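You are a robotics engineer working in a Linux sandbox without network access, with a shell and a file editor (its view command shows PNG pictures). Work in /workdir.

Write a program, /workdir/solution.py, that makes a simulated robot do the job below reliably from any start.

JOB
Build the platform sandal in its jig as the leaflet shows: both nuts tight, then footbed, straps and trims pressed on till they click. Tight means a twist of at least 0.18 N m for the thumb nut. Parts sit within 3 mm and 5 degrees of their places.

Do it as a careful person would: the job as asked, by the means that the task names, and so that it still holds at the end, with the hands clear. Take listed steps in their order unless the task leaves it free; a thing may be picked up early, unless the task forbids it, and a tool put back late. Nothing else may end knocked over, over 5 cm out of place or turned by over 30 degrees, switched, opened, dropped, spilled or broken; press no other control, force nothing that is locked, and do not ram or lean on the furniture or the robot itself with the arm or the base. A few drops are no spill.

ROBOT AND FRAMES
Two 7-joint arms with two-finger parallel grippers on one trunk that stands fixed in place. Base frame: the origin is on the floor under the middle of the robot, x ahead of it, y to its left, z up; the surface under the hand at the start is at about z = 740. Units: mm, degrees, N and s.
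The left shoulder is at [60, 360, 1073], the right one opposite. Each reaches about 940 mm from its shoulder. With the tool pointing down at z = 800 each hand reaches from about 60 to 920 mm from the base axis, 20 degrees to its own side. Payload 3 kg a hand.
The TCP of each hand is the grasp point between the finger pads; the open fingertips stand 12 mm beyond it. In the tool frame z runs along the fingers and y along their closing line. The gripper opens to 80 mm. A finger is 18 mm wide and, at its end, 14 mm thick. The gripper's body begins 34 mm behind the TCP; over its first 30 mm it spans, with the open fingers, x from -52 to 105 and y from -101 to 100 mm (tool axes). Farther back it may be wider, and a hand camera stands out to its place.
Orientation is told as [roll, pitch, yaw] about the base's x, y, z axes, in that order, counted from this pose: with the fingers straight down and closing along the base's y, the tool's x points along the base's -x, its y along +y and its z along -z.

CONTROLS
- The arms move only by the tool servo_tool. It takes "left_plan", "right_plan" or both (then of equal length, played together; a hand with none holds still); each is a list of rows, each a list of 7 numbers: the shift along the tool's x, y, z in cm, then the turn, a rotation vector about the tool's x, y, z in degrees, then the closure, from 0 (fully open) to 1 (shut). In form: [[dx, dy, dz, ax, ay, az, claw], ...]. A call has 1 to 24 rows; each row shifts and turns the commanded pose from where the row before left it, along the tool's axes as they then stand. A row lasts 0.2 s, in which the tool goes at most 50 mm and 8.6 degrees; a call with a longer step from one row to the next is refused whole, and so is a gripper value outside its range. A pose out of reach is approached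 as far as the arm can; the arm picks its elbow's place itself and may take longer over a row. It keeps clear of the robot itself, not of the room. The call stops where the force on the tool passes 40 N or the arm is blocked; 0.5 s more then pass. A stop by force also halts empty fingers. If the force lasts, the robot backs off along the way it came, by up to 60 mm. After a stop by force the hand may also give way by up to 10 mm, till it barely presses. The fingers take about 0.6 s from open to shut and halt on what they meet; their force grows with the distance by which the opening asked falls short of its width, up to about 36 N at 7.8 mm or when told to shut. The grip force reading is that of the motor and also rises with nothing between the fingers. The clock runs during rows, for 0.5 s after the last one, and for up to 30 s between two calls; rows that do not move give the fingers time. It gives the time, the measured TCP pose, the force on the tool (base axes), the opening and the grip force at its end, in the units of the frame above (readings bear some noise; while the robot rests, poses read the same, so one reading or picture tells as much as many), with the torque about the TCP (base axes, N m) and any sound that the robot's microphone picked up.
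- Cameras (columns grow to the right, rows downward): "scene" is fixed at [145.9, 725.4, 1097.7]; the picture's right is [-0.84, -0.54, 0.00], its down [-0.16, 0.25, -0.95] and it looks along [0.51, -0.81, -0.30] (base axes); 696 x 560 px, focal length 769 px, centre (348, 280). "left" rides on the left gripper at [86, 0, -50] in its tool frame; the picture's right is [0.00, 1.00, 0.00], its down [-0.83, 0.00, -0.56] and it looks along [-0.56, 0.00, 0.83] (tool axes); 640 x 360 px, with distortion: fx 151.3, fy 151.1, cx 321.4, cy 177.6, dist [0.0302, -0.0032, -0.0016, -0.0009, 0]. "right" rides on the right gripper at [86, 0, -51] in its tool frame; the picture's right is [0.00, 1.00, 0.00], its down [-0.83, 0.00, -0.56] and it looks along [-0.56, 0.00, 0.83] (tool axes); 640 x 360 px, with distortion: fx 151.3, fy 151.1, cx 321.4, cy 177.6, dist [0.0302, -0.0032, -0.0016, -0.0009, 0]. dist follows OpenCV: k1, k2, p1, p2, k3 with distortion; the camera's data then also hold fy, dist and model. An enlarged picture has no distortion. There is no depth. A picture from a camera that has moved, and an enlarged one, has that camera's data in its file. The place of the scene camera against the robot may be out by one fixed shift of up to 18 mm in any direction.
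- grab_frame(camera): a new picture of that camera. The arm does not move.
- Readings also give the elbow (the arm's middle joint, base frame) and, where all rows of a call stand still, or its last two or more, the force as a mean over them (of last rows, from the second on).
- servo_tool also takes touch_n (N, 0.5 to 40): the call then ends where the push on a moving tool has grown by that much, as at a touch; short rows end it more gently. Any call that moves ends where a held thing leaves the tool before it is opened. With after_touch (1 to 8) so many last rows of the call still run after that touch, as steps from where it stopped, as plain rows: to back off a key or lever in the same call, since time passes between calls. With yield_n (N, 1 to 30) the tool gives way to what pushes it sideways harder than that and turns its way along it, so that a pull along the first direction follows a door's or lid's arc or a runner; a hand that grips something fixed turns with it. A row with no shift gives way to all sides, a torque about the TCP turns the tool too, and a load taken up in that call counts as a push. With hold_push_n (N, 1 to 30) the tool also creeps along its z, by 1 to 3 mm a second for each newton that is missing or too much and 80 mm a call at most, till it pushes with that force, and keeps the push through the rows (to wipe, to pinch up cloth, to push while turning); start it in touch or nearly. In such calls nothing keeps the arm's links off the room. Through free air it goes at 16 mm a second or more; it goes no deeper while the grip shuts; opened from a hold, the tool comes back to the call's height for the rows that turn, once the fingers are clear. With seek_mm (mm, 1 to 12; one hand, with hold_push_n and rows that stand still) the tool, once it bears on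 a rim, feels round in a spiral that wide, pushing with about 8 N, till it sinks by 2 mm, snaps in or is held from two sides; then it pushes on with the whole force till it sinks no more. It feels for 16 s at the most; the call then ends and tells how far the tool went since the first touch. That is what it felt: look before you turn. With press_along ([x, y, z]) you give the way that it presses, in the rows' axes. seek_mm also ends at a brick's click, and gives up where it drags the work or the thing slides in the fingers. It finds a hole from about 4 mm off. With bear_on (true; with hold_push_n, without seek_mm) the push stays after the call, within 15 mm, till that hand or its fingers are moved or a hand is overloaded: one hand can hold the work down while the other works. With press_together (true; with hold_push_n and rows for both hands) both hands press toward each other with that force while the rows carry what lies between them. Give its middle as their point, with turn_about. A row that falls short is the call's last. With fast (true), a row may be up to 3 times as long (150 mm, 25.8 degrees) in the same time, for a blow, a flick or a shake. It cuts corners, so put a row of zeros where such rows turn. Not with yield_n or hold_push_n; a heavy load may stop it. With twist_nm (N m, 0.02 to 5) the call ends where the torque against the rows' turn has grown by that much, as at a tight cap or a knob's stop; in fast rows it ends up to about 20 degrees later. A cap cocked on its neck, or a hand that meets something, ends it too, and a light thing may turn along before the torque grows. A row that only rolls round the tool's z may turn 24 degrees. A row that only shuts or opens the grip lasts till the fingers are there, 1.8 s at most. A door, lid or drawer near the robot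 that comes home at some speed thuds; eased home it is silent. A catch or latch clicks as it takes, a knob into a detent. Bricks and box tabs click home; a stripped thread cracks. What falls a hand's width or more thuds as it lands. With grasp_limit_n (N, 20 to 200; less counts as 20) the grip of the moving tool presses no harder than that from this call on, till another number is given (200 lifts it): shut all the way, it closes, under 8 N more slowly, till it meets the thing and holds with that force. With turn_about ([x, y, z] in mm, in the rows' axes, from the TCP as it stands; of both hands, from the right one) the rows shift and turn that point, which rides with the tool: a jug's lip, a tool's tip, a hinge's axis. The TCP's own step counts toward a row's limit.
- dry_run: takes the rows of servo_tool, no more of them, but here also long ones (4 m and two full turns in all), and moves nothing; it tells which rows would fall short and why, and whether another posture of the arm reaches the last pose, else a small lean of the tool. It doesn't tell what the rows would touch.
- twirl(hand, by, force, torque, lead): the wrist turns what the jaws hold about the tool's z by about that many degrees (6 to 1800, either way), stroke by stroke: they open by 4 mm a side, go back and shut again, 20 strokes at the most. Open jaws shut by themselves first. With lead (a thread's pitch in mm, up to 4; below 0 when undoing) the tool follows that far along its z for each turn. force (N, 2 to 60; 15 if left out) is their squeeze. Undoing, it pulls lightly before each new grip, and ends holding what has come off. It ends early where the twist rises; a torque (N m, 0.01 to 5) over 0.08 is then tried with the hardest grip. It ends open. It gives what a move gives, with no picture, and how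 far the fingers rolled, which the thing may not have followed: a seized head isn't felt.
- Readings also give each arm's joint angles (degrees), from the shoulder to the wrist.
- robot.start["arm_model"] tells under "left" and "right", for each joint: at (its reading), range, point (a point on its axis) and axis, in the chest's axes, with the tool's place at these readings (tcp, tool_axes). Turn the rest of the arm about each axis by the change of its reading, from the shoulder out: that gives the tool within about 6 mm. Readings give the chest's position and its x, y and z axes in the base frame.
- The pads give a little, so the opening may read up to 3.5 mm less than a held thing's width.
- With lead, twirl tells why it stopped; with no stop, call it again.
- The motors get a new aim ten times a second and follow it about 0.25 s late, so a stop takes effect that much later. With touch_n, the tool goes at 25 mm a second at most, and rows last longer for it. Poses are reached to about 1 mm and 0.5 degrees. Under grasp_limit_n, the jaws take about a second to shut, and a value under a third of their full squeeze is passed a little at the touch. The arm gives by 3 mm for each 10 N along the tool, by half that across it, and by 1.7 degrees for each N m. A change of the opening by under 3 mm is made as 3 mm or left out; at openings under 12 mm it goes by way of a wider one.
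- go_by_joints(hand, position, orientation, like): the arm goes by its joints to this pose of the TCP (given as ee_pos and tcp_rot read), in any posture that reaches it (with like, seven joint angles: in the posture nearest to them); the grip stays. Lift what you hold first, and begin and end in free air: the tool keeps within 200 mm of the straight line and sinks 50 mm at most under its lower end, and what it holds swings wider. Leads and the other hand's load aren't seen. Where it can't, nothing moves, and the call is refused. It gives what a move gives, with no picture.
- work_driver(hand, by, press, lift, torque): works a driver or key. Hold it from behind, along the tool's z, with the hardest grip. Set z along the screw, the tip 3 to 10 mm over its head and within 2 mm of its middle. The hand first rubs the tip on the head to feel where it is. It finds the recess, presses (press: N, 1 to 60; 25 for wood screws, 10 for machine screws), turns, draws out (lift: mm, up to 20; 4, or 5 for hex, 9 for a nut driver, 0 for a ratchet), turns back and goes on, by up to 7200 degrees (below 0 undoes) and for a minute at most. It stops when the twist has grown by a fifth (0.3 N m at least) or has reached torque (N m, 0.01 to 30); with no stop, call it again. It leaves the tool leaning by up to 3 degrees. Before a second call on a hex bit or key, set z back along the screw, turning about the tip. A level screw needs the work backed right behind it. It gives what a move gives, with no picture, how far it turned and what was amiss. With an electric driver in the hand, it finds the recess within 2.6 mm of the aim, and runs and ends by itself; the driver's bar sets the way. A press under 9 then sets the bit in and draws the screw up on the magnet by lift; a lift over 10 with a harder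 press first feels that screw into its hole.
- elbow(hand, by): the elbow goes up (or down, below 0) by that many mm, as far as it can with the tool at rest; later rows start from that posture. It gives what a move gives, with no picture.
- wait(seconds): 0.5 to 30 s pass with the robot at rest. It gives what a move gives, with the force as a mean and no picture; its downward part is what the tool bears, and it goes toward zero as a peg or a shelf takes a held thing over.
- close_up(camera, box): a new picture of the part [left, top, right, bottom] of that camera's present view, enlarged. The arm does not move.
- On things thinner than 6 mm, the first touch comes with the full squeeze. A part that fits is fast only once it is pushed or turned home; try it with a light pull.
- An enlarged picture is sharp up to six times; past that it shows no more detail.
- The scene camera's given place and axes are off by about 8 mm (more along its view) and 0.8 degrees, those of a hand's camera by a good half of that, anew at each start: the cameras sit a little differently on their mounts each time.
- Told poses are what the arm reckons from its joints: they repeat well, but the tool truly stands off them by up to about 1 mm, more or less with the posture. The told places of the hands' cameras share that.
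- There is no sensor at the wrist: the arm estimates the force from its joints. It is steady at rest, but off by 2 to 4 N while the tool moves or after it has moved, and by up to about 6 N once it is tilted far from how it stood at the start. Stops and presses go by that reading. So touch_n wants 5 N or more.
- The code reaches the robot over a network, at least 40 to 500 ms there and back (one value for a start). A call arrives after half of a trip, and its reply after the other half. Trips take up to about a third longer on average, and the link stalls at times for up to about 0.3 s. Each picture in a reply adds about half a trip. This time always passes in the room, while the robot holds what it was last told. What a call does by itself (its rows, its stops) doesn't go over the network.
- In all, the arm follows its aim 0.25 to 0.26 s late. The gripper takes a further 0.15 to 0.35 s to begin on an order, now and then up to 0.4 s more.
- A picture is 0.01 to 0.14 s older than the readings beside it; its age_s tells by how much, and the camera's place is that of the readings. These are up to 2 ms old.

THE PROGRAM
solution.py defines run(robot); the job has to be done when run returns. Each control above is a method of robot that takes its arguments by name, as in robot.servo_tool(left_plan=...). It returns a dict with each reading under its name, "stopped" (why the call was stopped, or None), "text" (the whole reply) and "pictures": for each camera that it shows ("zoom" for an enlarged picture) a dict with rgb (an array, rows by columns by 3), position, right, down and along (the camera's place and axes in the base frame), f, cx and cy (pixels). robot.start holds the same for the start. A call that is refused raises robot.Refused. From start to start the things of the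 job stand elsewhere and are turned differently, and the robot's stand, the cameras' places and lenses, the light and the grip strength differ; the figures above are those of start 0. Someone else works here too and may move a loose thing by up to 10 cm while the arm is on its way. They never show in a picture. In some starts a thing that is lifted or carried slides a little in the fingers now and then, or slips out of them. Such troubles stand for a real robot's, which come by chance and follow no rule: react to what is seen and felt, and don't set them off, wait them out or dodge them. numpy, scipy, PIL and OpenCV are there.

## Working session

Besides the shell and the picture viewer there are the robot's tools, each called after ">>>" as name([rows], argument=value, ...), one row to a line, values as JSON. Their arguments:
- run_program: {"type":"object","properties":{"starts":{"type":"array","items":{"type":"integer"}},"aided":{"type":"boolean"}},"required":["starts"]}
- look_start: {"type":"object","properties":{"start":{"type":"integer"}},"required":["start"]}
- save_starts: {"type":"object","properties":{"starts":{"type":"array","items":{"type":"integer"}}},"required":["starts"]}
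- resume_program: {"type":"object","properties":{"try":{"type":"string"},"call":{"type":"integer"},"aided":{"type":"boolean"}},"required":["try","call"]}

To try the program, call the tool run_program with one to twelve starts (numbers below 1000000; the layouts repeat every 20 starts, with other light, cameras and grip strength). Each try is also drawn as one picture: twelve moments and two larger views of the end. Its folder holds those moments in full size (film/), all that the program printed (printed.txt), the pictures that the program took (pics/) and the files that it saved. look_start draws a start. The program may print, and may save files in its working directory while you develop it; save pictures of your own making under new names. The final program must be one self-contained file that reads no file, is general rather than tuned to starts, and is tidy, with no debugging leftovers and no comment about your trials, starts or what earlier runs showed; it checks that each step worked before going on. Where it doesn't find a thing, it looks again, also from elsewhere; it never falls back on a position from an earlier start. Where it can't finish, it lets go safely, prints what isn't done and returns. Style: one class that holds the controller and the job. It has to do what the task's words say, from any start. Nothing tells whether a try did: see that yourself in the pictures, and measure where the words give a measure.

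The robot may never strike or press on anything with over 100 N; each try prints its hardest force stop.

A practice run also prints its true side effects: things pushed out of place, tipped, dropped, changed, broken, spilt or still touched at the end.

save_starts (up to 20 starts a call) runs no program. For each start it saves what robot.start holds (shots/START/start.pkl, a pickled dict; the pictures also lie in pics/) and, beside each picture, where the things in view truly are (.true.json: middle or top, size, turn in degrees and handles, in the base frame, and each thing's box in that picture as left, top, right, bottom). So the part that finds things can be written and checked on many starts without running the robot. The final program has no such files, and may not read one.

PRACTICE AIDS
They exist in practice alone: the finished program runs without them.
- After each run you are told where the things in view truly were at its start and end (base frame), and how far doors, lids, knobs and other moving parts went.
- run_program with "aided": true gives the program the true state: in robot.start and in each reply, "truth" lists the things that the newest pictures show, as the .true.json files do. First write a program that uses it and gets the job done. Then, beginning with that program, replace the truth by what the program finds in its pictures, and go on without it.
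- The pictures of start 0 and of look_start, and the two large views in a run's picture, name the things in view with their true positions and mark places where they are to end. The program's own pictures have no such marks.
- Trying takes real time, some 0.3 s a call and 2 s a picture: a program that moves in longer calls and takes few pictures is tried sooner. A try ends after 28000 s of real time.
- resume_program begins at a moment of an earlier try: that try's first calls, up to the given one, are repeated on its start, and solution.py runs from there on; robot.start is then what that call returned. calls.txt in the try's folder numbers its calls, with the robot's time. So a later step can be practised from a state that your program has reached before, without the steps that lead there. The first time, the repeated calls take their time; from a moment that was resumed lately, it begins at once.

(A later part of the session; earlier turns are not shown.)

>>> run_program(starts=[101,112,86,89,90,91,92,93,94,95,97,99], aided=true)

```text
start 101: the program ran to its end; ended at 1060 s after 492 calls; force stops 0; side effects: none; picture: runs/033_start101/film.png
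truly, at the start (base frame, mm): platform layer middle [655.0, 210.0, 756.0], turned 0.0 degrees; platform layer middle [655.0, -260.0, 756.0], turned 0.0 degrees; platform layer middle [655.0, -370.0, 756.0], turned 0.0 degrees; platform layer middle [655.0, 100.0, 756.0], turned 0.0 degrees; platform layer middle [682.0, 325.0, 756.0], turned 179.0 degrees; thumb nut middle [690.0, 10.0, 755.0], turned 90.0 degrees; thumb nut middle [690.0, -170.0, 755.0], turned 90.0 degrees; sandal footbed middle [655.0, -480.0, 758.0], turned 0.0 degrees; toe strap middle [776.0, -42.0, 763.0], turned -50.0 degrees; instep strap middle [763.0, -111.0, 763.0], turned -108.0 degrees; daisy trim middle [690.0, -52.0, 758.0], turned 90.0 degrees; strap button middle [668.0, -104.0, 757.0], turned 0.0 degrees; sandal outsole middle [580.0, -80.0, 789.0], turned -90.0 degrees; sandal project board middle [655.0, -80.0, 748.0], turned -90.0 degrees; sandal leaflet middle [933.0, -142.0, 873.0], turned -91.0 degrees
truly, at the end (base frame, mm): platform layer middle [580.0, -79.0, 788.0], turned -90.0 degrees; platform layer middle [581.0, -79.0, 776.0], turned -90.0 degrees; platform layer middle [581.0, -80.0, 764.0], turned -90.0 degrees; platform layer middle [580.0, -79.0, 800.0], turned -90.0 degrees; platform layer middle [580.0, -79.0, 812.0], turned -90.0 degrees; thumb nut middle [580.0, -101.0, 823.0], turned -171.0 degrees; thumb nut middle [581.0, 3.0, 823.0], turned -20.0 degrees; sandal footbed middle [580.0, -79.0, 827.0], turned -90.0 degrees; toe strap middle [580.0, -139.0, 854.0], turned -90.0 degrees; instep strap middle [581.0, -49.0, 867.0], turned 90.0 degrees; daisy trim middle [580.0, -139.0, 886.0], turned 0.0 degrees; strap button middle [581.0, -49.0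, 911.0], turned -31.0 degrees; napkin middle [640.0, 511.0, 756.0], its own corners [[776.0, 510.0, 741.0], [677.0, 470.0, 742.0], [550.0, 572.0, 741.0], [656.0, 633.0, 741.0]], 31% lying open; blue t-shirt middle [680.0, -695.0, 776.0], its own corners (two of the hem, then the upper outer ends) [[675.0, -616.0, 745.0], [683.0, -688.0, 745.0], [581.0, -744.0, 745.0], [756.0, -640.0, 745.0]], the middle of its top edge [657.0, -779.0, 749.0], 20% lying open; laundry tub middle [670.0, -692.0, 785.0], turned 0.0 degrees
Step 4: the yellow layer is not where it was.
The sandal is built.
calls 492 clock 1060.0 real 1788 cpu 101

start 112: the program ran to its end; ended at 1170 s after 540 calls; force stops 0; side effects: none; picture: runs/033_start112/film.png
truly, at the start (base frame, mm): platform layer middle [655.0, 210.0, 756.0], turned 0.0 degrees; platform layer middle [655.0, -260.0, 756.0], turned 0.0 degrees; platform layer middle [655.0, -370.0, 756.0], turned 0.0 degrees; platform layer middle [655.0, 100.0, 756.0], turned 0.0 degrees; platform layer middle [705.0, 333.0, 756.0], turned -3.0 degrees; thumb nut middle [652.0, 11.0, 755.0], turned 30.0 degrees; thumb nut middle [666.0, -162.0, 755.0], turned -94.0 degrees; sandal footbed middle [655.0, -480.0, 758.0], turned 0.0 degrees; toe strap middle [767.0, 26.0, 763.0], turned 110.0 degrees; instep strap middle [737.0, -125.0, 763.0], turned -110.0 degrees; daisy trim middle [690.0, -52.0, 758.0], turned 90.0 degrees; strap button middle [648.0, -105.0, 757.0], turned -76.0 degrees; sandal outsole middle [580.0, -80.0, 789.0], turned -90.0 degrees; sandal project board middle [655.0, -80.0, 748.0], turned -90.0 degrees; napkin middle [640.0, 511.0, 756.0], its own corners [[776.0, 510.0, 741.0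], [677.0, 470.0, 742.0], [550.0, 572.0, 741.0], [656.0, 633.0, 741.0]], 31% lying open
truly, at the end (base frame, mm): platform layer middle [581.0, -81.0, 788.0], turned -90.0 degrees; platform layer middle [580.0, -81.0, 776.0], turned -90.0 degrees; platform layer middle [581.0, -81.0, 764.0], turned -90.0 degrees; platform layer middle [581.0, -81.0, 800.0], turned -90.0 degrees; platform layer middle [581.0, -81.0, 812.0], turned -91.0 degrees; thumb nut middle [581.0, 2.0, 823.0], turned 123.0 degrees; thumb nut middle [580.0, -102.0, 823.0], turned -116.0 degrees; sandal footbed middle [580.0, -80.0, 827.0], turned -91.0 degrees; toe strap middle [580.0, -140.0, 854.0], turned -91.0 degrees; instep strap middle [581.0, -50.0, 867.0], turned 89.0 degrees; daisy trim middle [580.0, -140.0, 886.0], turned -1.0 degrees; strap button middle [581.0, -50.0, 911.0], turned 68.0 degrees; napkin middle [640.0, 511.0, 756.0], its own corners [[776.0, 510.0, 741.0], [677.0, 470.0, 742.0], [550.0, 572.0, 741.0], [656.0, 633.0, 741.0]], 31% lying open; blue t-shirt middle [680.0, -695.0, 776.0], its own corners (two of the hem, then the upper outer ends) [[675.0, -616.0, 745.0], [683.0, -688.0, 745.0], [581.0, -744.0, 745.0], [756.0, -640.0, 745.0]], the middle of its top edge [657.0, -779.0, 749.0], 20% lying open; laundry tub middle [670.0, -692.0, 785.0], turned 0.0 degrees
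Step 10: the instep strap has slipped out of the fingers.
The sandal is built.
calls 540 clock 1169.7 real 1996 cpu 116

start 86: the program ran to its end; ended at 1143 s after 499 calls; force stops 0; side effects: none; picture: runs/033_start86/film.png
truly, at the start (base frame, mm): platform layer middle [655.0, 160.0, 756.0], turned 0.0 degrees; platform layer middle [655.0, -310.0, 756.0], turned 0.0 degrees; platform layer middle [655.0, -420.0, 756.0], turned 0.0 degrees; platform layer middle [655.0, 50.0, 756.0], turned 0.0 degrees; platform layer middle [716.0, 308.0, 756.0], turned -173.0 degrees; thumb nut middle [661.0, -46.0, 755.0], turned -21.0 degrees; thumb nut middle [676.0, -215.0, 755.0], turned 150.0 degrees; sandal footbed middle [655.0, -530.0, 758.0], turned 0.0 degrees; toe strap middle [763.0, -72.0, 778.0], turned 0.0 degrees; instep strap middle [796.0, -212.0, 763.0], turned -5.0 degrees; daisy trim middle [690.0, -102.0, 758.0], turned 90.0 degrees; strap button middle [690.0, -158.0, 757.0], turned 90.0 degrees; sandal outsole middle [580.0, -130.0, 789.0], turned -90.0 degrees; napkin middle [640.0, 461.0, 756.0], its own corners [[776.0, 460.0, 741.0], [677.0, 420.0, 742.0], [550.0, 522.0, 741.0], [656.0, 583.0, 741.0]], 31% lying open; sandal project board middle [655.0, -130.0, 748.0], turned -90.0 degrees
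truly, at the end (base frame, mm): platform layer middle [581.0, -131.0, 788.0], turned -91.0 degrees; platform layer middle [581.0, -131.0, 776.0], turned -91.0 degrees; platform layer middle [581.0, -131.0, 764.0], turned -91.0 degrees; platform layer middle [581.0, -131.0, 800.0], turned -91.0 degrees; platform layer middle [581.0, -131.0, 812.0], turned -91.0 degrees; thumb nut middle [581.0, -49.0, 823.0], turned 62.0 degrees; thumb nut middle [580.0, -153.0, 823.0], turned -33.0 degrees; sandal footbed middle [580.0, -131.0, 827.0], turned -90.0 degrees; toe strap middle [580.0, -191.0, 854.0], turned 90.0 degrees; instep strap middle [581.0, -101.0, 867.0], turned 89.0 degrees; daisy trim middle [580.0, -191.0, 886.0], turned 0.0 degrees; strap button middle [581.0, -101.0, 911.0], turned 1.0 degrees; napkin middle [640.0, 461.0, 756.0], its own corners [[776.0, 460.0, 741.0], [677.0, 420.0, 742.0], [550.0, 522.0, 741.0], [656.0, 583.0, 741.0]], 31% lying open; blue t-shirt middle [680.0, -745.0, 776.0], its own corners (two of the hem, then the upper outer ends) [[675.0, -666.0, 745.0], [683.0, -738.0, 745.0], [581.0, -794.0, 745.0], [756.0, -690.0, 745.0]], the middle of its top edge [657.0, -829.0, 749.0], 20% lying open; laundry tub middle [670.0, -742.0, 785.0], turned 0.0 degrees
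The sandal is built.
calls 499 clock 1143.2 real 1944 cpu 81

start 89: the program ran to its end; ended at 1140 s after 470 calls; force stops 0; side effects: none; picture: runs/033_start89/film.png
truly, at the start (base frame, mm): platform layer middle [655.0, 160.0, 756.0], turned 0.0 degrees; platform layer middle [655.0, -310.0, 756.0], turned 0.0 degrees; platform layer middle [695.0, -423.0, 756.0], turned 178.0 degrees; platform layer middle [655.0, 50.0, 756.0], turned 0.0 degrees; platform layer middle [592.0, 307.0, 756.0], turned 167.0 degrees; thumb nut middle [653.0, -50.0, 755.0], turned 30.0 degrees; thumb nut middle [660.0, -228.0, 755.0], turned 59.0 degrees; sandal footbed middle [655.0, -530.0, 758.0], turned 0.0 degrees; toe strap middle [763.0, -72.0, 778.0], turned 0.0 degrees; instep strap middle [803.0, -168.0, 761.0], turned -22.0 degrees; daisy trim middle [673.0, -110.0, 758.0], turned -4.0 degrees; strap button middle [690.0, -158.0, 757.0], turned 90.0 degrees; sandal outsole middle [580.0, -130.0, 789.0], turned -90.0 degrees; sandal project board middle [655.0, -130.0, 748.0], turned -90.0 degrees
truly, at the end (base frame, mm): platform layer middle [581.0, -131.0, 764.0], turned -89.0 degrees; platform layer middle [580.0, -130.0, 776.0], turned -89.0 degrees; platform layer middle [581.0, -130.0, 788.0], turned -89.0 degrees; platform layer middle [581.0, -131.0, 800.0], turned -90.0 degrees; platform layer middle [581.0, -129.0, 812.0], turned -89.0 degrees; thumb nut middle [581.0, -152.0, 823.0], turned 107.0 degrees; thumb nut middle [580.0, -48.0, 823.0], turned 160.0 degrees; sandal footbed middle [580.0, -130.0, 827.0], turned -89.0 degrees; toe strap middle [581.0, -190.0, 854.0], turned 91.0 degrees; instep strap middle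 [580.0, -100.0, 867.0], turned 90.0 degrees; daisy trim middle [581.0, -190.0, 886.0], turned 91.0 degrees; strap button middle [580.0, -100.0, 911.0], turned 5.0 degrees; napkin middle [640.0, 461.0, 756.0], its own corners [[776.0, 460.0, 741.0], [677.0, 420.0, 742.0], [550.0, 522.0, 741.0], [656.0, 583.0, 741.0]], 31% lying open; blue t-shirt middle [680.0, -745.0, 776.0], its own corners (two of the hem, then the upper outer ends) [[675.0, -666.0, 745.0], [683.0, -738.0, 745.0], [581.0, -794.0, 745.0], [756.0, -690.0, 745.0]], the middle of its top edge [657.0, -829.0, 749.0], 20% lying open; laundry tub middle [670.0, -742.0, 785.0], turned 0.0 degrees
The sandal is built.
calls 470 clock 1139.8 real 1891 cpu 75

start 90: the program ran to its end; ended at 1096 s after 595 calls; force stops 0; side effects: none; picture: runs/033_start90/film.png
truly, at the start (base frame, mm): platform layer middle [655.0, 260.0, 756.0], turned 0.0 degrees; platform layer middle [655.0, -210.0, 756.0], turned 0.0 degrees; platform layer middle [655.0, -320.0, 756.0], turned 0.0 degrees; platform layer middle [655.0, 150.0, 756.0], turned 0.0 degrees; platform layer middle [655.0, 370.0, 756.0], turned 0.0 degrees; thumb nut middle [697.0, 66.0, 755.0], turned 99.0 degrees; thumb nut middle [676.0, -117.0, 755.0], turned 0.0 degrees; sandal footbed middle [655.0, -430.0, 758.0], turned 0.0 degrees; toe strap middle [763.0, 28.0, 778.0], turned 0.0 degrees; instep strap middle [782.0, -74.0, 763.0], turned -7.0 degrees; daisy trim middle [690.0, -2.0, 758.0], turned 90.0 degrees; strap button middle [690.0, -58.0, 757.0], turned 90.0 degrees; sandal outsole middle [580.0, -30.0, 789.0], turned -90.0 degrees; sandal project board middle [655.0, -30.0, 748.0], turned -90.0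 degrees; sandal leaflet middle [925.0, -48.0, 873.0], turned -90.0 degrees
truly, at the end (base frame, mm): platform layer middle [581.0, -31.0, 788.0], turned -90.0 degrees; platform layer middle [580.0, -31.0, 800.0], turned -90.0 degrees; platform layer middle [581.0, -31.0, 764.0], turned -90.0 degrees; platform layer middle [580.0, -31.0, 776.0], turned -90.0 degrees; platform layer middle [580.0, -31.0, 812.0], turned -90.0 degrees; thumb nut middle [580.0, -53.0, 823.0], turned -139.0 degrees; thumb nut middle [581.0, 51.0, 823.0], turned 92.0 degrees; sandal footbed middle [581.0, -31.0, 827.0], turned -90.0 degrees; toe strap middle [580.0, -91.0, 854.0], turned -91.0 degrees; instep strap middle [581.0, -1.0, 867.0], turned -91.0 degrees; daisy trim middle [580.0, -91.0, 886.0], turned 90.0 degrees; strap button middle [581.0, -1.0, 911.0], turned 0.0 degrees; napkin middle [641.0, 561.0, 756.0], its own corners [[777.0, 559.0, 741.0], [677.0, 519.0, 742.0], [551.0, 622.0, 741.0], [657.0, 683.0, 741.0]], 31% lying open; blue t-shirt middle [679.0, -645.0, 776.0], its own corners (two of the hem, then the upper outer ends) [[675.0, -566.0, 745.0], [683.0, -638.0, 745.0], [581.0, -694.0, 745.0], [756.0, -590.0, 745.0]], the middle of its top edge [656.0, -729.0, 749.0], 20% lying open; laundry tub middle [670.0, -642.0, 785.0], turned 0.0 degrees
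Step 1: the blue layer has slipped out of the fingers.
Step 5: the left arm did not get through (stopped in row 10 (left hand): the held thing left the tool; the commanded pose is now the measured one).
Step 5: the blue layer has slipped out of the fingers.
Step 10: the instep strap has slipped out of the fingers.
The sandal is built.
calls 595 clock 1095.6 real 1841 cpu 115

start 91: the program ran to its end; ended at 919 s after 441 calls; force stops 0; side effects: none; picture: runs/033_start91/film.png
truly, at the start (base frame, mm): platform layer middle [705.0, 110.0, 756.0], turned 0.0 degrees; platform layer middle [705.0, -360.0, 756.0], turned 0.0 degrees; platform layer middle [705.0, -470.0, 756.0], turned 0.0 degrees; platform layer middle [705.0, 0.0, 756.0], turned 0.0 degrees; platform layer middle [702.0, 245.0, 756.0], turned -172.0 degrees; thumb nut middle [735.0, -75.0, 755.0], turned -163.0 degrees; thumb nut middle [705.0, -276.0, 755.0], turned 19.0 degrees; sandal footbed middle [705.0, -580.0, 758.0], turned 0.0 degrees; toe strap middle [813.0, -122.0, 778.0], turned 0.0 degrees; instep strap middle [827.0, -203.0, 763.0], turned 112.0 degrees; daisy trim middle [740.0, -152.0, 758.0], turned 90.0 degrees; strap button middle [740.0, -208.0, 757.0], turned 90.0 degrees; sandal outsole middle [630.0, -180.0, 789.0], turned -90.0 degrees; sandal project board middle [705.0, -180.0, 748.0], turned -90.0 degrees; napkin middle [690.0, 411.0, 756.0], its own corners [[826.0, 410.0, 741.0], [727.0, 370.0, 742.0], [600.0, 472.0, 741.0], [706.0, 533.0, 741.0]], 31% lying open
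truly, at the end (base frame, mm): platform layer middle [631.0, -180.0, 788.0], turned -90.0 degrees; platform layer middle [631.0, -180.0, 776.0], turned -90.0 degrees; platform layer middle [631.0, -180.0, 764.0], turned -90.0 degrees; platform layer middle [630.0, -180.0, 800.0], turned -90.0 degrees; platform layer middle [630.0, -181.0, 812.0], turned -90.0 degrees; thumb nut middle [631.0, -202.0, 823.0], turned 17.0 degrees; thumb nut middle [631.0, -98.0, 823.0], turned 102.0 degrees; sandal footbed middle [631.0, -180.0, 827.0], turned -90.0 degrees; toe strap middle [630.0, -240.0, 854.0], turned -90.0 degrees; instep strap middle [631.0, -150.0, 867.0], turned 89.0 degrees; daisy trim middle [630.0, -240.0, 886.0], turned 0.0 degrees; strap button middle [631.0, -150.0, 911.0], turned 13.0 degrees; napkin middle [690.0, 411.0, 756.0], its own corners [[826.0, 410.0, 741.0], [727.0, 370.0, 742.0], [600.0, 472.0, 741.0], [706.0, 533.0, 741.0]], 31% lying open; blue t-shirt middle [730.0, -795.0, 776.0], its own corners (two of the hem, then the upper outer ends) [[725.0, -716.0, 745.0], [733.0, -788.0, 745.0], [631.0, -844.0, 745.0], [806.0, -740.0, 745.0]], the middle of its top edge [707.0, -879.0, 749.0], 20% lying open; laundry tub middle [720.0, -792.0, 785.0], turned 0.0 degrees
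The sandal is built.
calls 441 clock 918.6 real 1718 cpu 64

start 92: the program ran to its end; ended at 1386 s after 708 calls; force stops 0; side effects: none; picture: runs/033_start92/film.png
truly, at the start (base frame, mm): platform layer middle [655.0, 210.0, 756.0], turned 0.0 degrees; platform layer middle [655.0, -260.0, 756.0], turned 0.0 degrees; platform layer middle [655.0, -370.0, 756.0], turned 0.0 degrees; platform layer middle [655.0, 100.0, 756.0], turned 0.0 degrees; platform layer middle [705.0, 333.0, 756.0], turned -3.0 degrees; thumb nut middle [652.0, 11.0, 755.0], turned 30.0 degrees; thumb nut middle [666.0, -162.0, 755.0], turned -94.0 degrees; sandal footbed middle [655.0, -480.0, 758.0], turned 0.0 degrees; toe strap middle [767.0, 26.0, 763.0], turned 110.0 degrees; instep strap middle [737.0, -125.0, 763.0], turned -110.0 degrees; daisy trim middle [690.0, -52.0, 758.0], turned 90.0 degrees; strap button middle [648.0, -105.0, 757.0], turned -76.0 degrees; sandal outsole middle [580.0, -80.0, 789.0], turned -90.0 degrees; sandal project board middle [655.0, -80.0, 748.0], turned -90.0 degrees; napkin middle [640.0, 511.0, 756.0], its own corners [[776.0, 510.0, 741.0], [677.0, 470.0, 742.0], [550.0, 572.0, 741.0], [656.0, 633.0, 741.0]], 31% lying open
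truly, at the end (base frame, mm): platform layer middle [580.0, -81.0, 788.0], turned -90.0 degrees; platform layer middle [580.0, -81.0, 776.0], turned -90.0 degrees; platform layer middle [579.0, -81.0, 764.0], turned -90.0 degrees; platform layer middle [580.0, -81.0, 800.0], turned -90.0 degrees; platform layer middle [580.0, -81.0, 812.0], turned -90.0 degrees; thumb nut middle [580.0, 2.0, 823.0], turned -60.0 degrees; thumb nut middle [580.0, -102.0, 823.0], turned -50.0 degrees; sandal footbed middle [580.0, -80.0, 827.0], turned -90.0 degrees; toe strap middle [579.0, -140.0, 854.0], turned -90.0 degrees; instep strap middle [580.0, -50.0, 867.0], turned 90.0 degrees; daisy trim middle [579.0, -140.0, 886.0], turned 0.0 degrees; strap button middle [580.0, -50.0, 911.0], turned -1.0 degrees; napkin middle [640.0, 511.0, 756.0], its own corners [[776.0, 510.0, 741.0], [677.0, 470.0, 742.0], [550.0, 572.0, 741.0], [656.0, 633.0, 741.0]], 31% lying open; blue t-shirt middle [680.0, -695.0, 776.0], its own corners (two of the hem, then the upper outer ends) [[675.0, -616.0, 745.0], [683.0, -688.0, 745.0], [581.0, -744.0, 745.0], [756.0, -640.0, 745.0]], the middle of its top edge [657.0, -779.0, 749.0], 20% lying open; laundry tub middle [670.0, -692.0, 785.0], turned 0.0 degrees
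Step 5: the blue layer has slipped out of the fingers.
Step 8: the footbed has slipped out of the fingers.
Step 8: the footbed has slipped out of the fingers.
The sandal is built.
calls 708 clock 1385.7 real 2262 cpu 165

start 93: the program ran to its end; ended at 1137 s after 531 calls; force stops 1, the hardest at 40 N; side effects: none; picture: runs/033_start93/film.png
truly, at the start (base frame, mm): platform layer middle [655.0, 260.0, 756.0], turned 0.0 degrees; platform layer middle [655.0, -210.0, 756.0], turned 0.0 degrees; platform layer middle [655.0, -320.0, 756.0], turned 0.0 degrees; platform layer middle [655.0, 150.0, 756.0], turned 0.0 degrees; platform layer middle [675.0, 387.0, 756.0], turned -171.0 degrees; thumb nut middle [661.0, 69.0, 755.0], turned -66.0 degrees; thumb nut middle [676.0, -139.0, 755.0], turned 109.0 degrees; sandal footbed middle [615.0, -423.0, 758.0], turned 179.0 degrees; toe strap middle [791.0, 23.0, 763.0], turned 6.0 degrees; instep strap middle [755.0, -117.0, 763.0], turned 23.0 degrees; daisy trim middle [690.0, -2.0, 758.0], turned 90.0 degrees; strap button middle [660.0, -68.0, 757.0], turned -179.0 degrees; sandal outsole middle [580.0, -30.0, 789.0], turned -90.0 degrees; sandal project board middle [655.0, -30.0, 748.0], turned -90.0 degrees; napkin middle [641.0, 561.0, 756.0], its own corners [[777.0, 559.0, 741.0], [677.0, 519.0, 742.0], [551.0, 622.0, 741.0], [657.0, 683.0, 741.0]], 31% lying open; sandal leaflet middle [929.0, -35.0, 873.0], turned -91.0 degrees
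truly, at the end (base frame, mm): platform layer middle [581.0, -30.0, 788.0], turned -91.0 degrees; platform layer middle [581.0, -30.0, 776.0], turned -90.0 degrees; platform layer middle [579.0, -30.0, 764.0], turned -91.0 degrees; platform layer middle [581.0, -31.0, 800.0], turned -91.0 degrees; platform layer middle [580.0, -30.0, 812.0], turned -90.0 degrees; thumb nut middle [581.0, 52.0, 823.0], turned -180.0 degrees; thumb nut middle [580.0, -52.0, 823.0], turned -43.0 degrees; sandal footbed middle [580.0, -30.0, 827.0], turned -90.0 degrees; toe strap middle [580.0, -90.0, 854.0], turned -90.0 degrees; instep strap middle [580.0, 0.0, 867.0], turned 89.0 degrees; daisy trim middle [580.0, -90.0, 886.0], turned 90.0 degrees; strap button middle [580.0, 0.0, 911.0], turned 121.0 degrees; napkin middle [641.0, 561.0, 756.0], its own corners [[777.0, 559.0, 741.0], [677.0, 519.0, 742.0], [551.0, 622.0, 741.0], [657.0, 683.0, 741.0]], 31% lying open; blue t-shirt middle [679.0, -645.0, 776.0], its own corners (two of the hem, then the upper outer ends) [[675.0, -566.0, 745.0], [683.0, -638.0, 745.0], [581.0, -694.0, 745.0], [756.0, -590.0, 745.0]], the middle of its top edge [656.0, -729.0, 749.0], 20% lying open; laundry tub middle [670.0, -642.0, 785.0], turned 0.0 degrees
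Step 7: the nut has slipped out of the fingers.
The sandal is built.
calls 531 clock 1136.7 real 1907 cpu 110

start 94: the program ran to its end; ended at 1008 s after 476 calls; force stops 0; side effects: none; picture: runs/033_start94/film.png
truly, at the start (base frame, mm): platform layer middle [655.0, 210.0, 756.0], turned 0.0 degrees; platform layer middle [655.0, -260.0, 756.0], turned 0.0 degrees; platform layer middle [655.0, -370.0, 756.0], turned 0.0 degrees; platform layer middle [655.0, 100.0, 756.0], turned 0.0 degrees; platform layer middle [655.0, 320.0, 756.0], turned 0.0 degrees; thumb nut middle [667.0, 19.0, 755.0], turned -124.0 degrees; thumb nut middle [690.0, -170.0, 755.0], turned 90.0 degrees; sandal footbed middle [636.0, -484.0, 758.0], turned -175.0 degrees; toe strap middle [763.0, -22.0, 778.0], turned 0.0 degrees; instep strap middle [769.0, -118.0, 763.0], turned -40.0 degrees; daisy trim middle [663.0, -59.0, 758.0], turned -24.0 degrees; strap button middle [666.0, -128.0, 757.0], turned 7.0 degrees; sandal outsole middle [580.0, -80.0, 789.0], turned -90.0 degrees; sandal project board middle [655.0, -80.0, 748.0], turned -90.0 degrees
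truly, at the end (base frame, mm): platform layer middle [579.0, -80.0, 788.0], turned -91.0 degrees; platform layer middle [579.0, -80.0, 776.0], turned -91.0 degrees; platform layer middle [579.0, -79.0, 764.0], turned -90.0 degrees; platform layer middle [579.0, -80.0, 800.0], turned -91.0 degrees; platform layer middle [579.0, -79.0, 812.0], turned -90.0 degrees; thumb nut middle [579.0, -101.0, 823.0], turned 16.0 degrees; thumb nut middle [580.0, 3.0, 823.0], turned 3.0 degrees; sandal footbed middle [579.0, -79.0, 827.0], turned -90.0 degrees; toe strap middle [579.0, -139.0, 854.0], turned 90.0 degrees; instep strap middle [579.0, -49.0, 867.0], turned 90.0 degrees; daisy trim middle [579.0, -139.0, 886.0], turned 45.0 degrees; strap button middle [579.0, -49.0, 911.0], turned -40.0 degrees; napkin middle [641.0, 511.0, 756.0], its own corners [[777.0, 509.0, 741.0], [677.0, 469.0, 742.0], [551.0, 572.0, 741.0], [657.0, 633.0, 741.0]], 31% lying open; blue t-shirt middle [679.0, -695.0, 776.0], its own corners (two of the hem, then the upper outer ends) [[675.0, -616.0, 745.0], [683.0, -688.0, 745.0], [581.0, -744.0, 745.0], [756.0, -640.0, 745.0]], the middle of its top edge [656.0, -779.0, 749.0], 20% lying open; laundry tub middle [670.0, -692.0, 785.0], turned 0.0 degrees
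The sandal is built.
calls 476 clock 1008.4 real 1905 cpu 95

start 95: the program ran to its end; ended at 980 s after 449 calls; force stops 1, the hardest at 40 N; side effects: none; picture: runs/033_start95/film.png
truly, at the start (base frame, mm): platform layer middle [705.0, 210.0, 756.0], turned 0.0 degrees; platform layer middle [705.0, -260.0, 756.0], turned 0.0 degrees; platform layer middle [705.0, -370.0, 756.0], turned 0.0 degrees; platform layer middle [705.0, 100.0, 756.0], turned 0.0 degrees; platform layer middle [705.0, 320.0, 756.0], turned 0.0 degrees; thumb nut middle [713.0, -6.0, 755.0], turned 137.0 degrees; thumb nut middle [746.0, -152.0, 755.0], turned 41.0 degrees; sandal footbed middle [705.0, -480.0, 758.0], turned 0.0 degrees; toe strap middle [828.0, 16.0, 763.0], turned -90.0 degrees; instep strap middle [817.0, -109.0, 763.0], turned 79.0 degrees; daisy trim middle [743.0, -70.0, 758.0], turned -109.0 degrees; strap button middle [868.0, -317.0, 747.0], turned -60.0 degrees; napkin middle [690.0, 511.0, 756.0], its own corners [[826.0, 510.0, 741.0], [727.0, 470.0, 742.0], [600.0, 572.0, 741.0], [706.0, 633.0, 741.0]], 31% lying open; sandal outsole middle [630.0, -80.0, 789.0], turned -90.0 degrees; sandal project board middle [705.0, -80.0, 748.0], turned -90.0 degrees
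truly, at the end (base frame, mm): platform layer middle [631.0, -80.0, 788.0], turned -90.0 degrees; platform layer middle [631.0, -79.0, 776.0], turned -90.0 degrees; platform layer middle [631.0, -79.0, 764.0], turned -90.0 degrees; platform layer middle [631.0, -80.0, 800.0], turned -90.0 degrees; platform layer middle [631.0, -80.0, 812.0], turned -90.0 degrees; thumb nut middle [630.0, 3.0, 823.0], turned -137.0 degrees; thumb nut middle [630.0, -101.0, 823.0], turned -172.0 degrees; sandal footbed middle [630.0, -79.0, 827.0], turned -90.0 degrees; toe strap middle [630.0, -139.0, 854.0], turned -90.0 degrees; instep strap middle [630.0, -49.0, 867.0], turned 90.0 degrees; daisy trim middle [630.0, -139.0, 886.0], turned 135.0 degrees; strap button middle [630.0, -49.0, 911.0], turned 58.0 degrees; napkin middle [690.0, 511.0, 756.0], its own corners [[826.0, 510.0, 741.0], [727.0, 470.0, 742.0], [600.0, 572.0, 741.0], [706.0, 633.0, 741.0]], 31% lying open; blue t-shirt middle [730.0, -695.0, 776.0], its own corners (two of the hem, then the upper outer ends) [[725.0, -616.0, 745.0], [733.0, -688.0, 745.0], [631.0, -744.0, 745.0], [806.0, -640.0, 745.0]], the middle of its top edge [707.0, -779.0, 749.0], 20% lying open; laundry tub middle [720.0, -692.0, 785.0], turned 0.0 degrees
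The sandal is built.
calls 449 clock 979.5 real 1769 cpu 73

start 97: the program ran to its end; ended at 2463 s after 1818 calls; force stops 2, the hardest at 40 N; side effects: none; picture: runs/033_start97/film.png
truly, at the start (base frame, mm): platform layer middle [755.0, 210.0, 756.0], turned 0.0 degrees; platform layer middle [755.0, -260.0, 756.0], turned 0.0 degrees; platform layer middle [755.0, -370.0, 756.0], turned 0.0 degrees; platform layer middle [755.0, 100.0, 756.0], turned 0.0 degrees; platform layer middle [696.0, 341.0, 756.0], turned 177.0 degrees; thumb nut middle [754.0, 27.0, 755.0], turned 51.0 degrees; thumb nut middle [771.0, -187.0, 755.0], turned -175.0 degrees; sandal footbed middle [755.0, -480.0, 758.0], turned 0.0 degrees; toe strap middle [847.0, -38.0, 763.0], turned 134.0 degrees; instep strap middle [834.0, -135.0, 763.0], turned 150.0 degrees; daisy trim middle [774.0, -42.0, 758.0], turned -100.0 degrees; strap button middle [777.0, -137.0, 757.0], turned -179.0 degrees; sandal outsole middle [680.0, -80.0, 789.0], turned -90.0 degrees; sandal project board middle [755.0, -80.0, 748.0], turned -90.0 degrees
truly, at the end (base frame, mm): platform layer middle [681.0, -81.0, 788.0], turned -91.0 degrees; platform layer middle [681.0, -81.0, 776.0], turned -90.0 degrees; platform layer middle [681.0, -80.0, 764.0], turned -90.0 degrees; platform layer middle [680.0, -81.0, 800.0], turned -91.0 degrees; platform layer middle [680.0, -81.0, 812.0], turned -91.0 degrees; thumb nut middle [681.0, 1.0, 823.0], turned 59.0 degrees; thumb nut middle [680.0, -103.0, 823.0], turned 16.0 degrees; sandal footbed middle [680.0, -81.0, 827.0], turned -90.0 degrees; toe strap middle [680.0, -141.0, 854.0], turned -90.0 degrees;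 instep strap middle [509.0, -192.0, 753.0], turned 33.0 degrees; daisy trim middle [774.0, -42.0, 758.0], turned -100.0 degrees; strap button middle [665.0, -294.0, 757.0], turned 94.0 degrees; napkin middle [740.0, 511.0, 756.0], its own corners [[876.0, 510.0, 741.0], [777.0, 470.0, 742.0], [650.0, 572.0, 741.0], [756.0, 633.0, 741.0]], 31% lying open; blue t-shirt middle [780.0, -695.0, 776.0], its own corners (two of the hem, then the upper outer ends) [[775.0, -616.0, 745.0], [783.0, -688.0, 745.0], [681.0, -744.0, 745.0], [856.0, -640.0, 745.0]], the middle of its top edge [757.0, -779.0, 749.0], 20% lying open; laundry tub middle [770.0, -692.0, 785.0], turned 0.0 degrees
Step 5: the hand met something on its way to the blue layer.
Step 10: the instep strap would not go onto its seat.
Step 10: the instep strap would not go onto its seat.
Step 10: the instep strap would not go onto its seat.
Step 10: the instep strap would not go onto its seat.
Not fitted: instep strap, daisy, button.
calls 1818 clock 2462.7 real 3876 cpu 203

start 99: the program ran to its end; ended at 2181 s after 1486 calls; force stops 138, the hardest at 40 N; side effects: none; picture: runs/033_start99/film.png
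truly, at the start (base frame, mm): platform layer middle [655.0, 160.0, 756.0], turned 0.0 degrees; platform layer middle [655.0, -310.0, 756.0], turned 0.0 degrees; platform layer middle [655.0, -420.0, 756.0], turned 0.0 degrees; platform layer middle [655.0, 50.0, 756.0], turned 0.0 degrees; platform layer middle [655.0, 270.0, 756.0], turned 0.0 degrees; thumb nut middle [690.0, -40.0, 755.0], turned 90.0 degrees; thumb nut middle [690.0, -220.0, 755.0], turned 90.0 degrees; sandal footbed middle [622.0, -557.0, 758.0], turned 1.0 degrees; toe strap middle [770.0, -28.0, 763.0], turned 96.0 degrees; instep strap middle [755.0, -90.0, 763.0], turned -59.0 degrees; daisy trim middle [690.0, -102.0, 758.0], turned 90.0 degrees; strap button middle [651.0, -172.0, 757.0], turned 12.0 degrees; sandal outsole middle [580.0, -130.0, 789.0], turned -90.0 degrees; sandal project board middle [655.0, -130.0, 748.0], turned -90.0 degrees; napkin middle [640.0, 461.0, 756.0], its own corners [[776.0, 460.0, 741.0], [677.0, 420.0, 742.0], [550.0, 522.0, 741.0], [656.0, 583.0, 741.0]], 31% lying open
truly, at the end (base frame, mm): platform layer middle [580.0, -131.0, 788.0], turned -90.0 degrees; platform layer middle [581.0, -131.0, 776.0], turned -90.0 degrees; platform layer middle [581.0, -131.0, 764.0], turned -90.0 degrees; platform layer middle [580.0, -131.0, 800.0], turned -90.0 degrees; platform layer middle [581.0, -125.0, 834.0], turned -90.0 degrees; thumb nut middle [691.0, -41.0, 755.0], turned 90.0 degrees; thumb nut middle [691.0, -221.0, 755.0], turned 90.0 degrees; sandal footbed middle [623.0, -558.0, 758.0], turned 1.0 degrees; toe strap middle [771.0, -29.0, 763.0], turned 125.0 degrees; instep strap middle [756.0, -91.0, 763.0], turned -84.0 degrees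; daisy trim middle [691.0, -103.0, 758.0], turned 90.0 degrees; strap button middle [657.0, -346.0, 757.0], turned 43.0 degrees; napkin middle [640.0, 461.0, 756.0], its own corners [[776.0, 460.0, 741.0], [677.0, 420.0, 742.0], [550.0, 522.0, 741.0], [656.0, 583.0, 741.0]], 31% lying open; blue t-shirt middle [680.0, -745.0, 776.0], its own corners (two of the hem, then the upper outer ends) [[675.0, -666.0, 745.0], [683.0, -738.0, 745.0], [581.0, -794.0, 745.0], [756.0, -690.0, 745.0]], the middle of its top edge [657.0, -829.0, 749.0], 20% lying open; laundry tub middle [670.0, -742.0, 785.0], turned 0.0 degrees
Step 5: the blue layer has slid too far in the fingers.
Step 5: the blue layer does not sit as it should.
Step 5: the right arm did not get through (stopped in row 1 (right hand): the force on the tool passed its limit at 40 N (the readings are from after the stop); the commanded pose is now the measured one).
Step 5: the right arm did not get through (stopped in row 1 (right hand): the force on the tool passed its limit at 40 N (the readings are from after the stop); the commanded pose is now the measured one).
Step 5: the right arm did not get through (stopped in row 1 (right hand): the force on the tool passed its limit at 40 N (the readings are from after the stop); the commanded pose is now the measured one).
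Step 5: the blue layer does not sit as it should.
Step 5: the blue layer has slid too far in the fingers.
Step 5: the right arm did not get through (stopped in row 2 (right hand): the force on the tool passed its limit at 40 N (the readings are from after the stop); the commanded pose is now the measured one).
Step 5: the blue layer does not sit as it should.
Step 5: the blue layer has slid too far in the fingers.
Step 5: the blue layer has slid too far in the fingers.
Not fitted: blue layer, nut, nut, footbed, toe strap, instep strap, daisy, button.
calls 1486 clock 2181.2 real 4415 cpu 244
```

```bash
cd /workdir/runs; grep -n "STEP 4" 033_start99/notes.txt | head -3; awk '/STEP 4/{f=1} f' 033_start99/notes.txt | grep -v "inspect\|! servo_tool  stopped in row . (right hand): the force on the tool passed" | cut -c1-190 | head -75
```

```text
59:186 t317 STEP 4 blue layer 
158:311 t481 STEP 4 blue layer AGAIN
183:390 t605 STEP 4 blue layer AGAIN
186 t317 STEP 4 blue layer 
192 t330   feel 10 False [-0.   0.4 -0.5] [-0.9, -0.1, 1.6] None
192 t330 take blue layer left w 57 [625. 269. 764.  -0.  -0.  -0.] cost 4.0
195 t334   load q0.88/0.88 [ 0.1 -0.3 -0.6] [ 0.2  0.1 -0.1] gap 55.5
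197 t338   load q0.89/0.89 [0.  0.1 0.1] [-0.2 -0.  -0.1] gap 55.5
199 t341   feel 6 False [-0.6 -0.7  1.7] [-7.7, 5.4, 17.0] None
199 t341    hop 0 [0. 0. 0.] [ -0.7  -0.6 -11.7] 11.7 False inf
202 t344   load q0.88/0.88 [ 0.  -0.  -0.2] [-0.2 -0.1  0. ] gap 55.5
204 t347   feel 6 False [-0.9  0.2  0.2] [-1.4, -0.9, 1.6] None
204 t347    hop 1 [ 0.4 -0.5  0. ] [  0.7  -1.4 -10.2] 10.2 False inf
205 t349    ! servo_tool  stopped in row 5 (left hand): the force on the tool passed its limit at 40 N (the readings are from after the stop); the commanded pose is now the mea
205 t349   feel 14 LIMIT [-1.6  0.3  7. ] [-1.0, -1.2, 1.1] None
208 t352   load q0.85/0.85 [ 0.3 -0.1 -1.7] [-0.  -0.1  0.1] gap 55.5
210 t355   feel 6 False [-0.1 -0.6  0.8] [-1.0, -2.1, -0.5] None
210 t355    hop 2 [-0.9  0.1 -0. ] [ -1.4  -0.  -10.8] 10.8 False inf
211 t357    ! servo_tool  stopped in row 4 (left hand): the force on the tool passed its limit at 40 N (the readings are from after the stop); the commanded pose is now the mea
211 t357   feel 14 LIMIT [-0.6 -0.2 10.1] [-1.3, -0.7, 0.6] None
214 t359   load q0.86/0.86 [ 0.1 -0.  -0.2] [-0.  -0.5  0. ] gap 55.5
216 t363    ! servo_tool  stopped in row 5 (left hand): the force on the tool passed its limit at 40 N (the readings are from after the stop); the commanded pose is now the mea
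216 t363   feel 6 LIMIT [-0.9  0.4  4.7] [1.6, -1.7, 1.3] None
216 t363    hop 3 [0.9 0.7 0. ] [  1.5  -0.3 -14.7] 14.7 False inf
217 t364    ! servo_tool  stopped in row 3 (left hand): the force on the tool passed its limit at 40 N (the readings are from after the stop); the commanded pose is now the mea
217 t364   feel 14 LIMIT [-1.2  0.8 14.7] [2.3, -1.5, 0.6] None
220 t366   load q0.87/0.87 [-0.   0.   0.1] [ 0. -0. -0.] gap 55.5
222 t370    ! servo_tool  stopped in row 4 (left hand): the force on the tool passed its limit at 40 N (the readings are from after the stop); the commanded pose is now the mea
222 t370   feel 6 LIMIT [ 0.4 -0.3  3.8] [0.3, 0.5, 2.1] None
222 t370    hop 4 [-0.2 -1.3  0. ] [ -0.3  -0.9 -13.8] 13.8 False inf
223 t372    ! servo_tool  stopped in row 4 (left hand): the force on the tool passed its limit at 40 N (the readings are from after the stop); the commanded pose is now the mea
223 t372   feel 14 LIMIT [-0.3 -0.3 10.6] [0.4, -1.7, 1.7] None
226 t374   load q0.86/0.86 [ 0.   0.1 -0.1] [ 0.   0.  -0.1] gap 55.5
228 t378   feel 6 False [ 0.4 -0.4  1.5] [-1.1, -0.3, 2.6] None
228 t378    hop 5 [-0.8  1.2 -0. ] [ -1.    1.6 -11.5] 11.5 False inf
229 t379    ! servo_tool  stopped in row 3 (left hand): the force on the tool passed its limit at 40 N (the readings are from after the stop); the commanded pose is now the mea
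229 t379   feel 14 LIMIT [-0.  -0.4 13.1] [-1.2, 0.2, 2.1] None
232 t382   load q0.87/0.87 [ 0.  -0.1  0. ] [ 0.  -0.3  0.1] gap 55.5
234 t386   feel 6 True [-0.1 -0.7 10.8] [-2.9, 3.2, 12.3] None
234 t386    hop 6 [ 1.5 -0.4  0. ] [  1.2  -0.6 -20.7] 20.8 False inf
237 t388   load q0.86/0.86 [-0.  0. -0.] [ 0.  -0.2  0. ] gap 55.5
239 t392   feel 6 False [0.3 0.5 1.6] [-7.3, 5.1, 15.8] None
239 t392    hop 7 [-1.5 -0.8 -0. ] [ -0.8  -0.5 -11.6] 11.6 False inf
242 t395   load q0.87/0.87 [0. 0. 0.] [ 0.  -0.  -0.1] gap 55.5
244 t398   feel 6 False [0.2 0.  1.3] [-8.6, 8.0, 15.5] None
244 t398    hop 8 [0.6 1.7 0. ] [  0.9   1.9 -11.3] 11.3 False inf
247 t401   load q0.87/0.87 [-0.  0.  0.] [-0.  -0.1 -0. ] gap 55.5
249 t404   feel 6 False [ 0.1 -0.3  1.5] [-0.2, -1.7, 2.4] None
249 t404    hop 9 [ 0.7 -1.8  0. ] [  0.7  -1.7 -11.4] 11.5 False inf
250 t406    ! servo_tool  stopped in row 5 (left hand): the force on the tool passed its limit at 40 N (the readings are from after the stop); the commanded pose is now the mea
250 t406   feel 14 LIMIT [-0.4 -1.3  9.2] [-0.3, -0.6, 0.2] None
253 t408   load q0.86/0.86 [-0. -0.  0.] [-0.  -0.3  0. ] gap 55.5
255 t411   feel 6 False [ 0.6 -0.4  1.6] [0.4, -2.3, 2.2] None
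255 t411    hop 10 [-1.9  0.9 -0.1] [ -1.9   1.4 -11.6] 11.6 False inf
256 t412    ! servo_tool  stopped in row 2 (left hand): the force on the tool passed its limit at 40 N (the readings are from after the stop); the commanded pose is now the mea
256 t412   feel 14 LIMIT [-0.5  0.7 12.9] [0.7, -0.2, -0.1] None
259 t415   load q0.86/0.86 [ 0.1 -0.   0.1] [0.  0.  0.1] gap 55.5
261 t418   feel 6 False [ 0.  -0.4  2. ] [-1.6, -0.7, 2.5] None
261 t418    hop 11 [2.1 0.7 0.1] [  2.    0.6 -11.9] 12.0 False inf
262 t420    ! servo_tool  stopped in row 5 (left hand): the force on the tool passed its limit at 40 N (the readings are from after the stop); the commanded pose is now the mea
262 t420   feel 14 LIMIT [-0.6 -0.6  5.9] [-0.6, -1.3, 2.4] None
265 t423   load q0.87/0.87 [-0.   0.  -0.1] [-0.1 -0.2 -0. ] gap 55.5
267 t426   feel 6 False [ 0.2 -0.3  1.4] [-8.1, 5.9, 19.8] None
267 t426    hop 12 [-1.1 -2.  -0. ] [ -1.1  -1.8 -11.4] 11.4 False inf
270 t429   load q0.87/0.87 [ 0.  0. -0.] [-0.1  0.1 -0. ] gap 55.5
272 t432    ! servo_tool  stopped in row 4 (left hand): the force on the tool passed its limit at 40 N (the readings are from after the stop); the commanded pose is now the mea
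272 t432   feel 6 LIMIT [-0.  -0.9  5. ] [0.6, 1.1, 1.7] None
272 t432    hop 13 [-0.5  2.3 -0. ] [ -0.9   2.2 -15.1] 15.0 False inf
273 t434    ! servo_tool  stopped in row 3 (left hand): the force on the tool passed its limit at 40 N (the readings are from after the stop); the commanded pose is now the mea
273 t434   feel 14 LIMIT [-0.6 -0.  14.7] [-0.4, 1.8, 5.9] None
276 t436   load q0.87/0.87 [ 0.   0.  -0.1] [0. 0. 0.] gap 55.5
278 t440   feel 6 False [-0.4 -0.4  1.8] [-0.8, 0.4, 3.7] None
278 t440    hop 14 [ 2.  -1.4  0.1] [  2.   -1.9 -11.7] 11.8 False inf
279 t441    ! servo_tool  stopped in row 3 (left hand): the force on the tool passed its limit at 40 N (the readings are from after the stop); the commanded pose is now the mea
279 t441   feel 14 LIMIT [-0.7 -0.4 11.7] [-0.5, -0.5, -0.2] None
282 t443   load q0.87/0.87 [0. 0. 0.] [-0.1 -0.  -0.1] gap 55.5
284 t447   feel 6 False [-0.3  0.1  0.9] [1.3, -0.9, 2.4] None
284 t447    hop 15 [-2.5 -0.3 -0.1] [ -2.   -0.7 -10.9] 10.9 False inf
```

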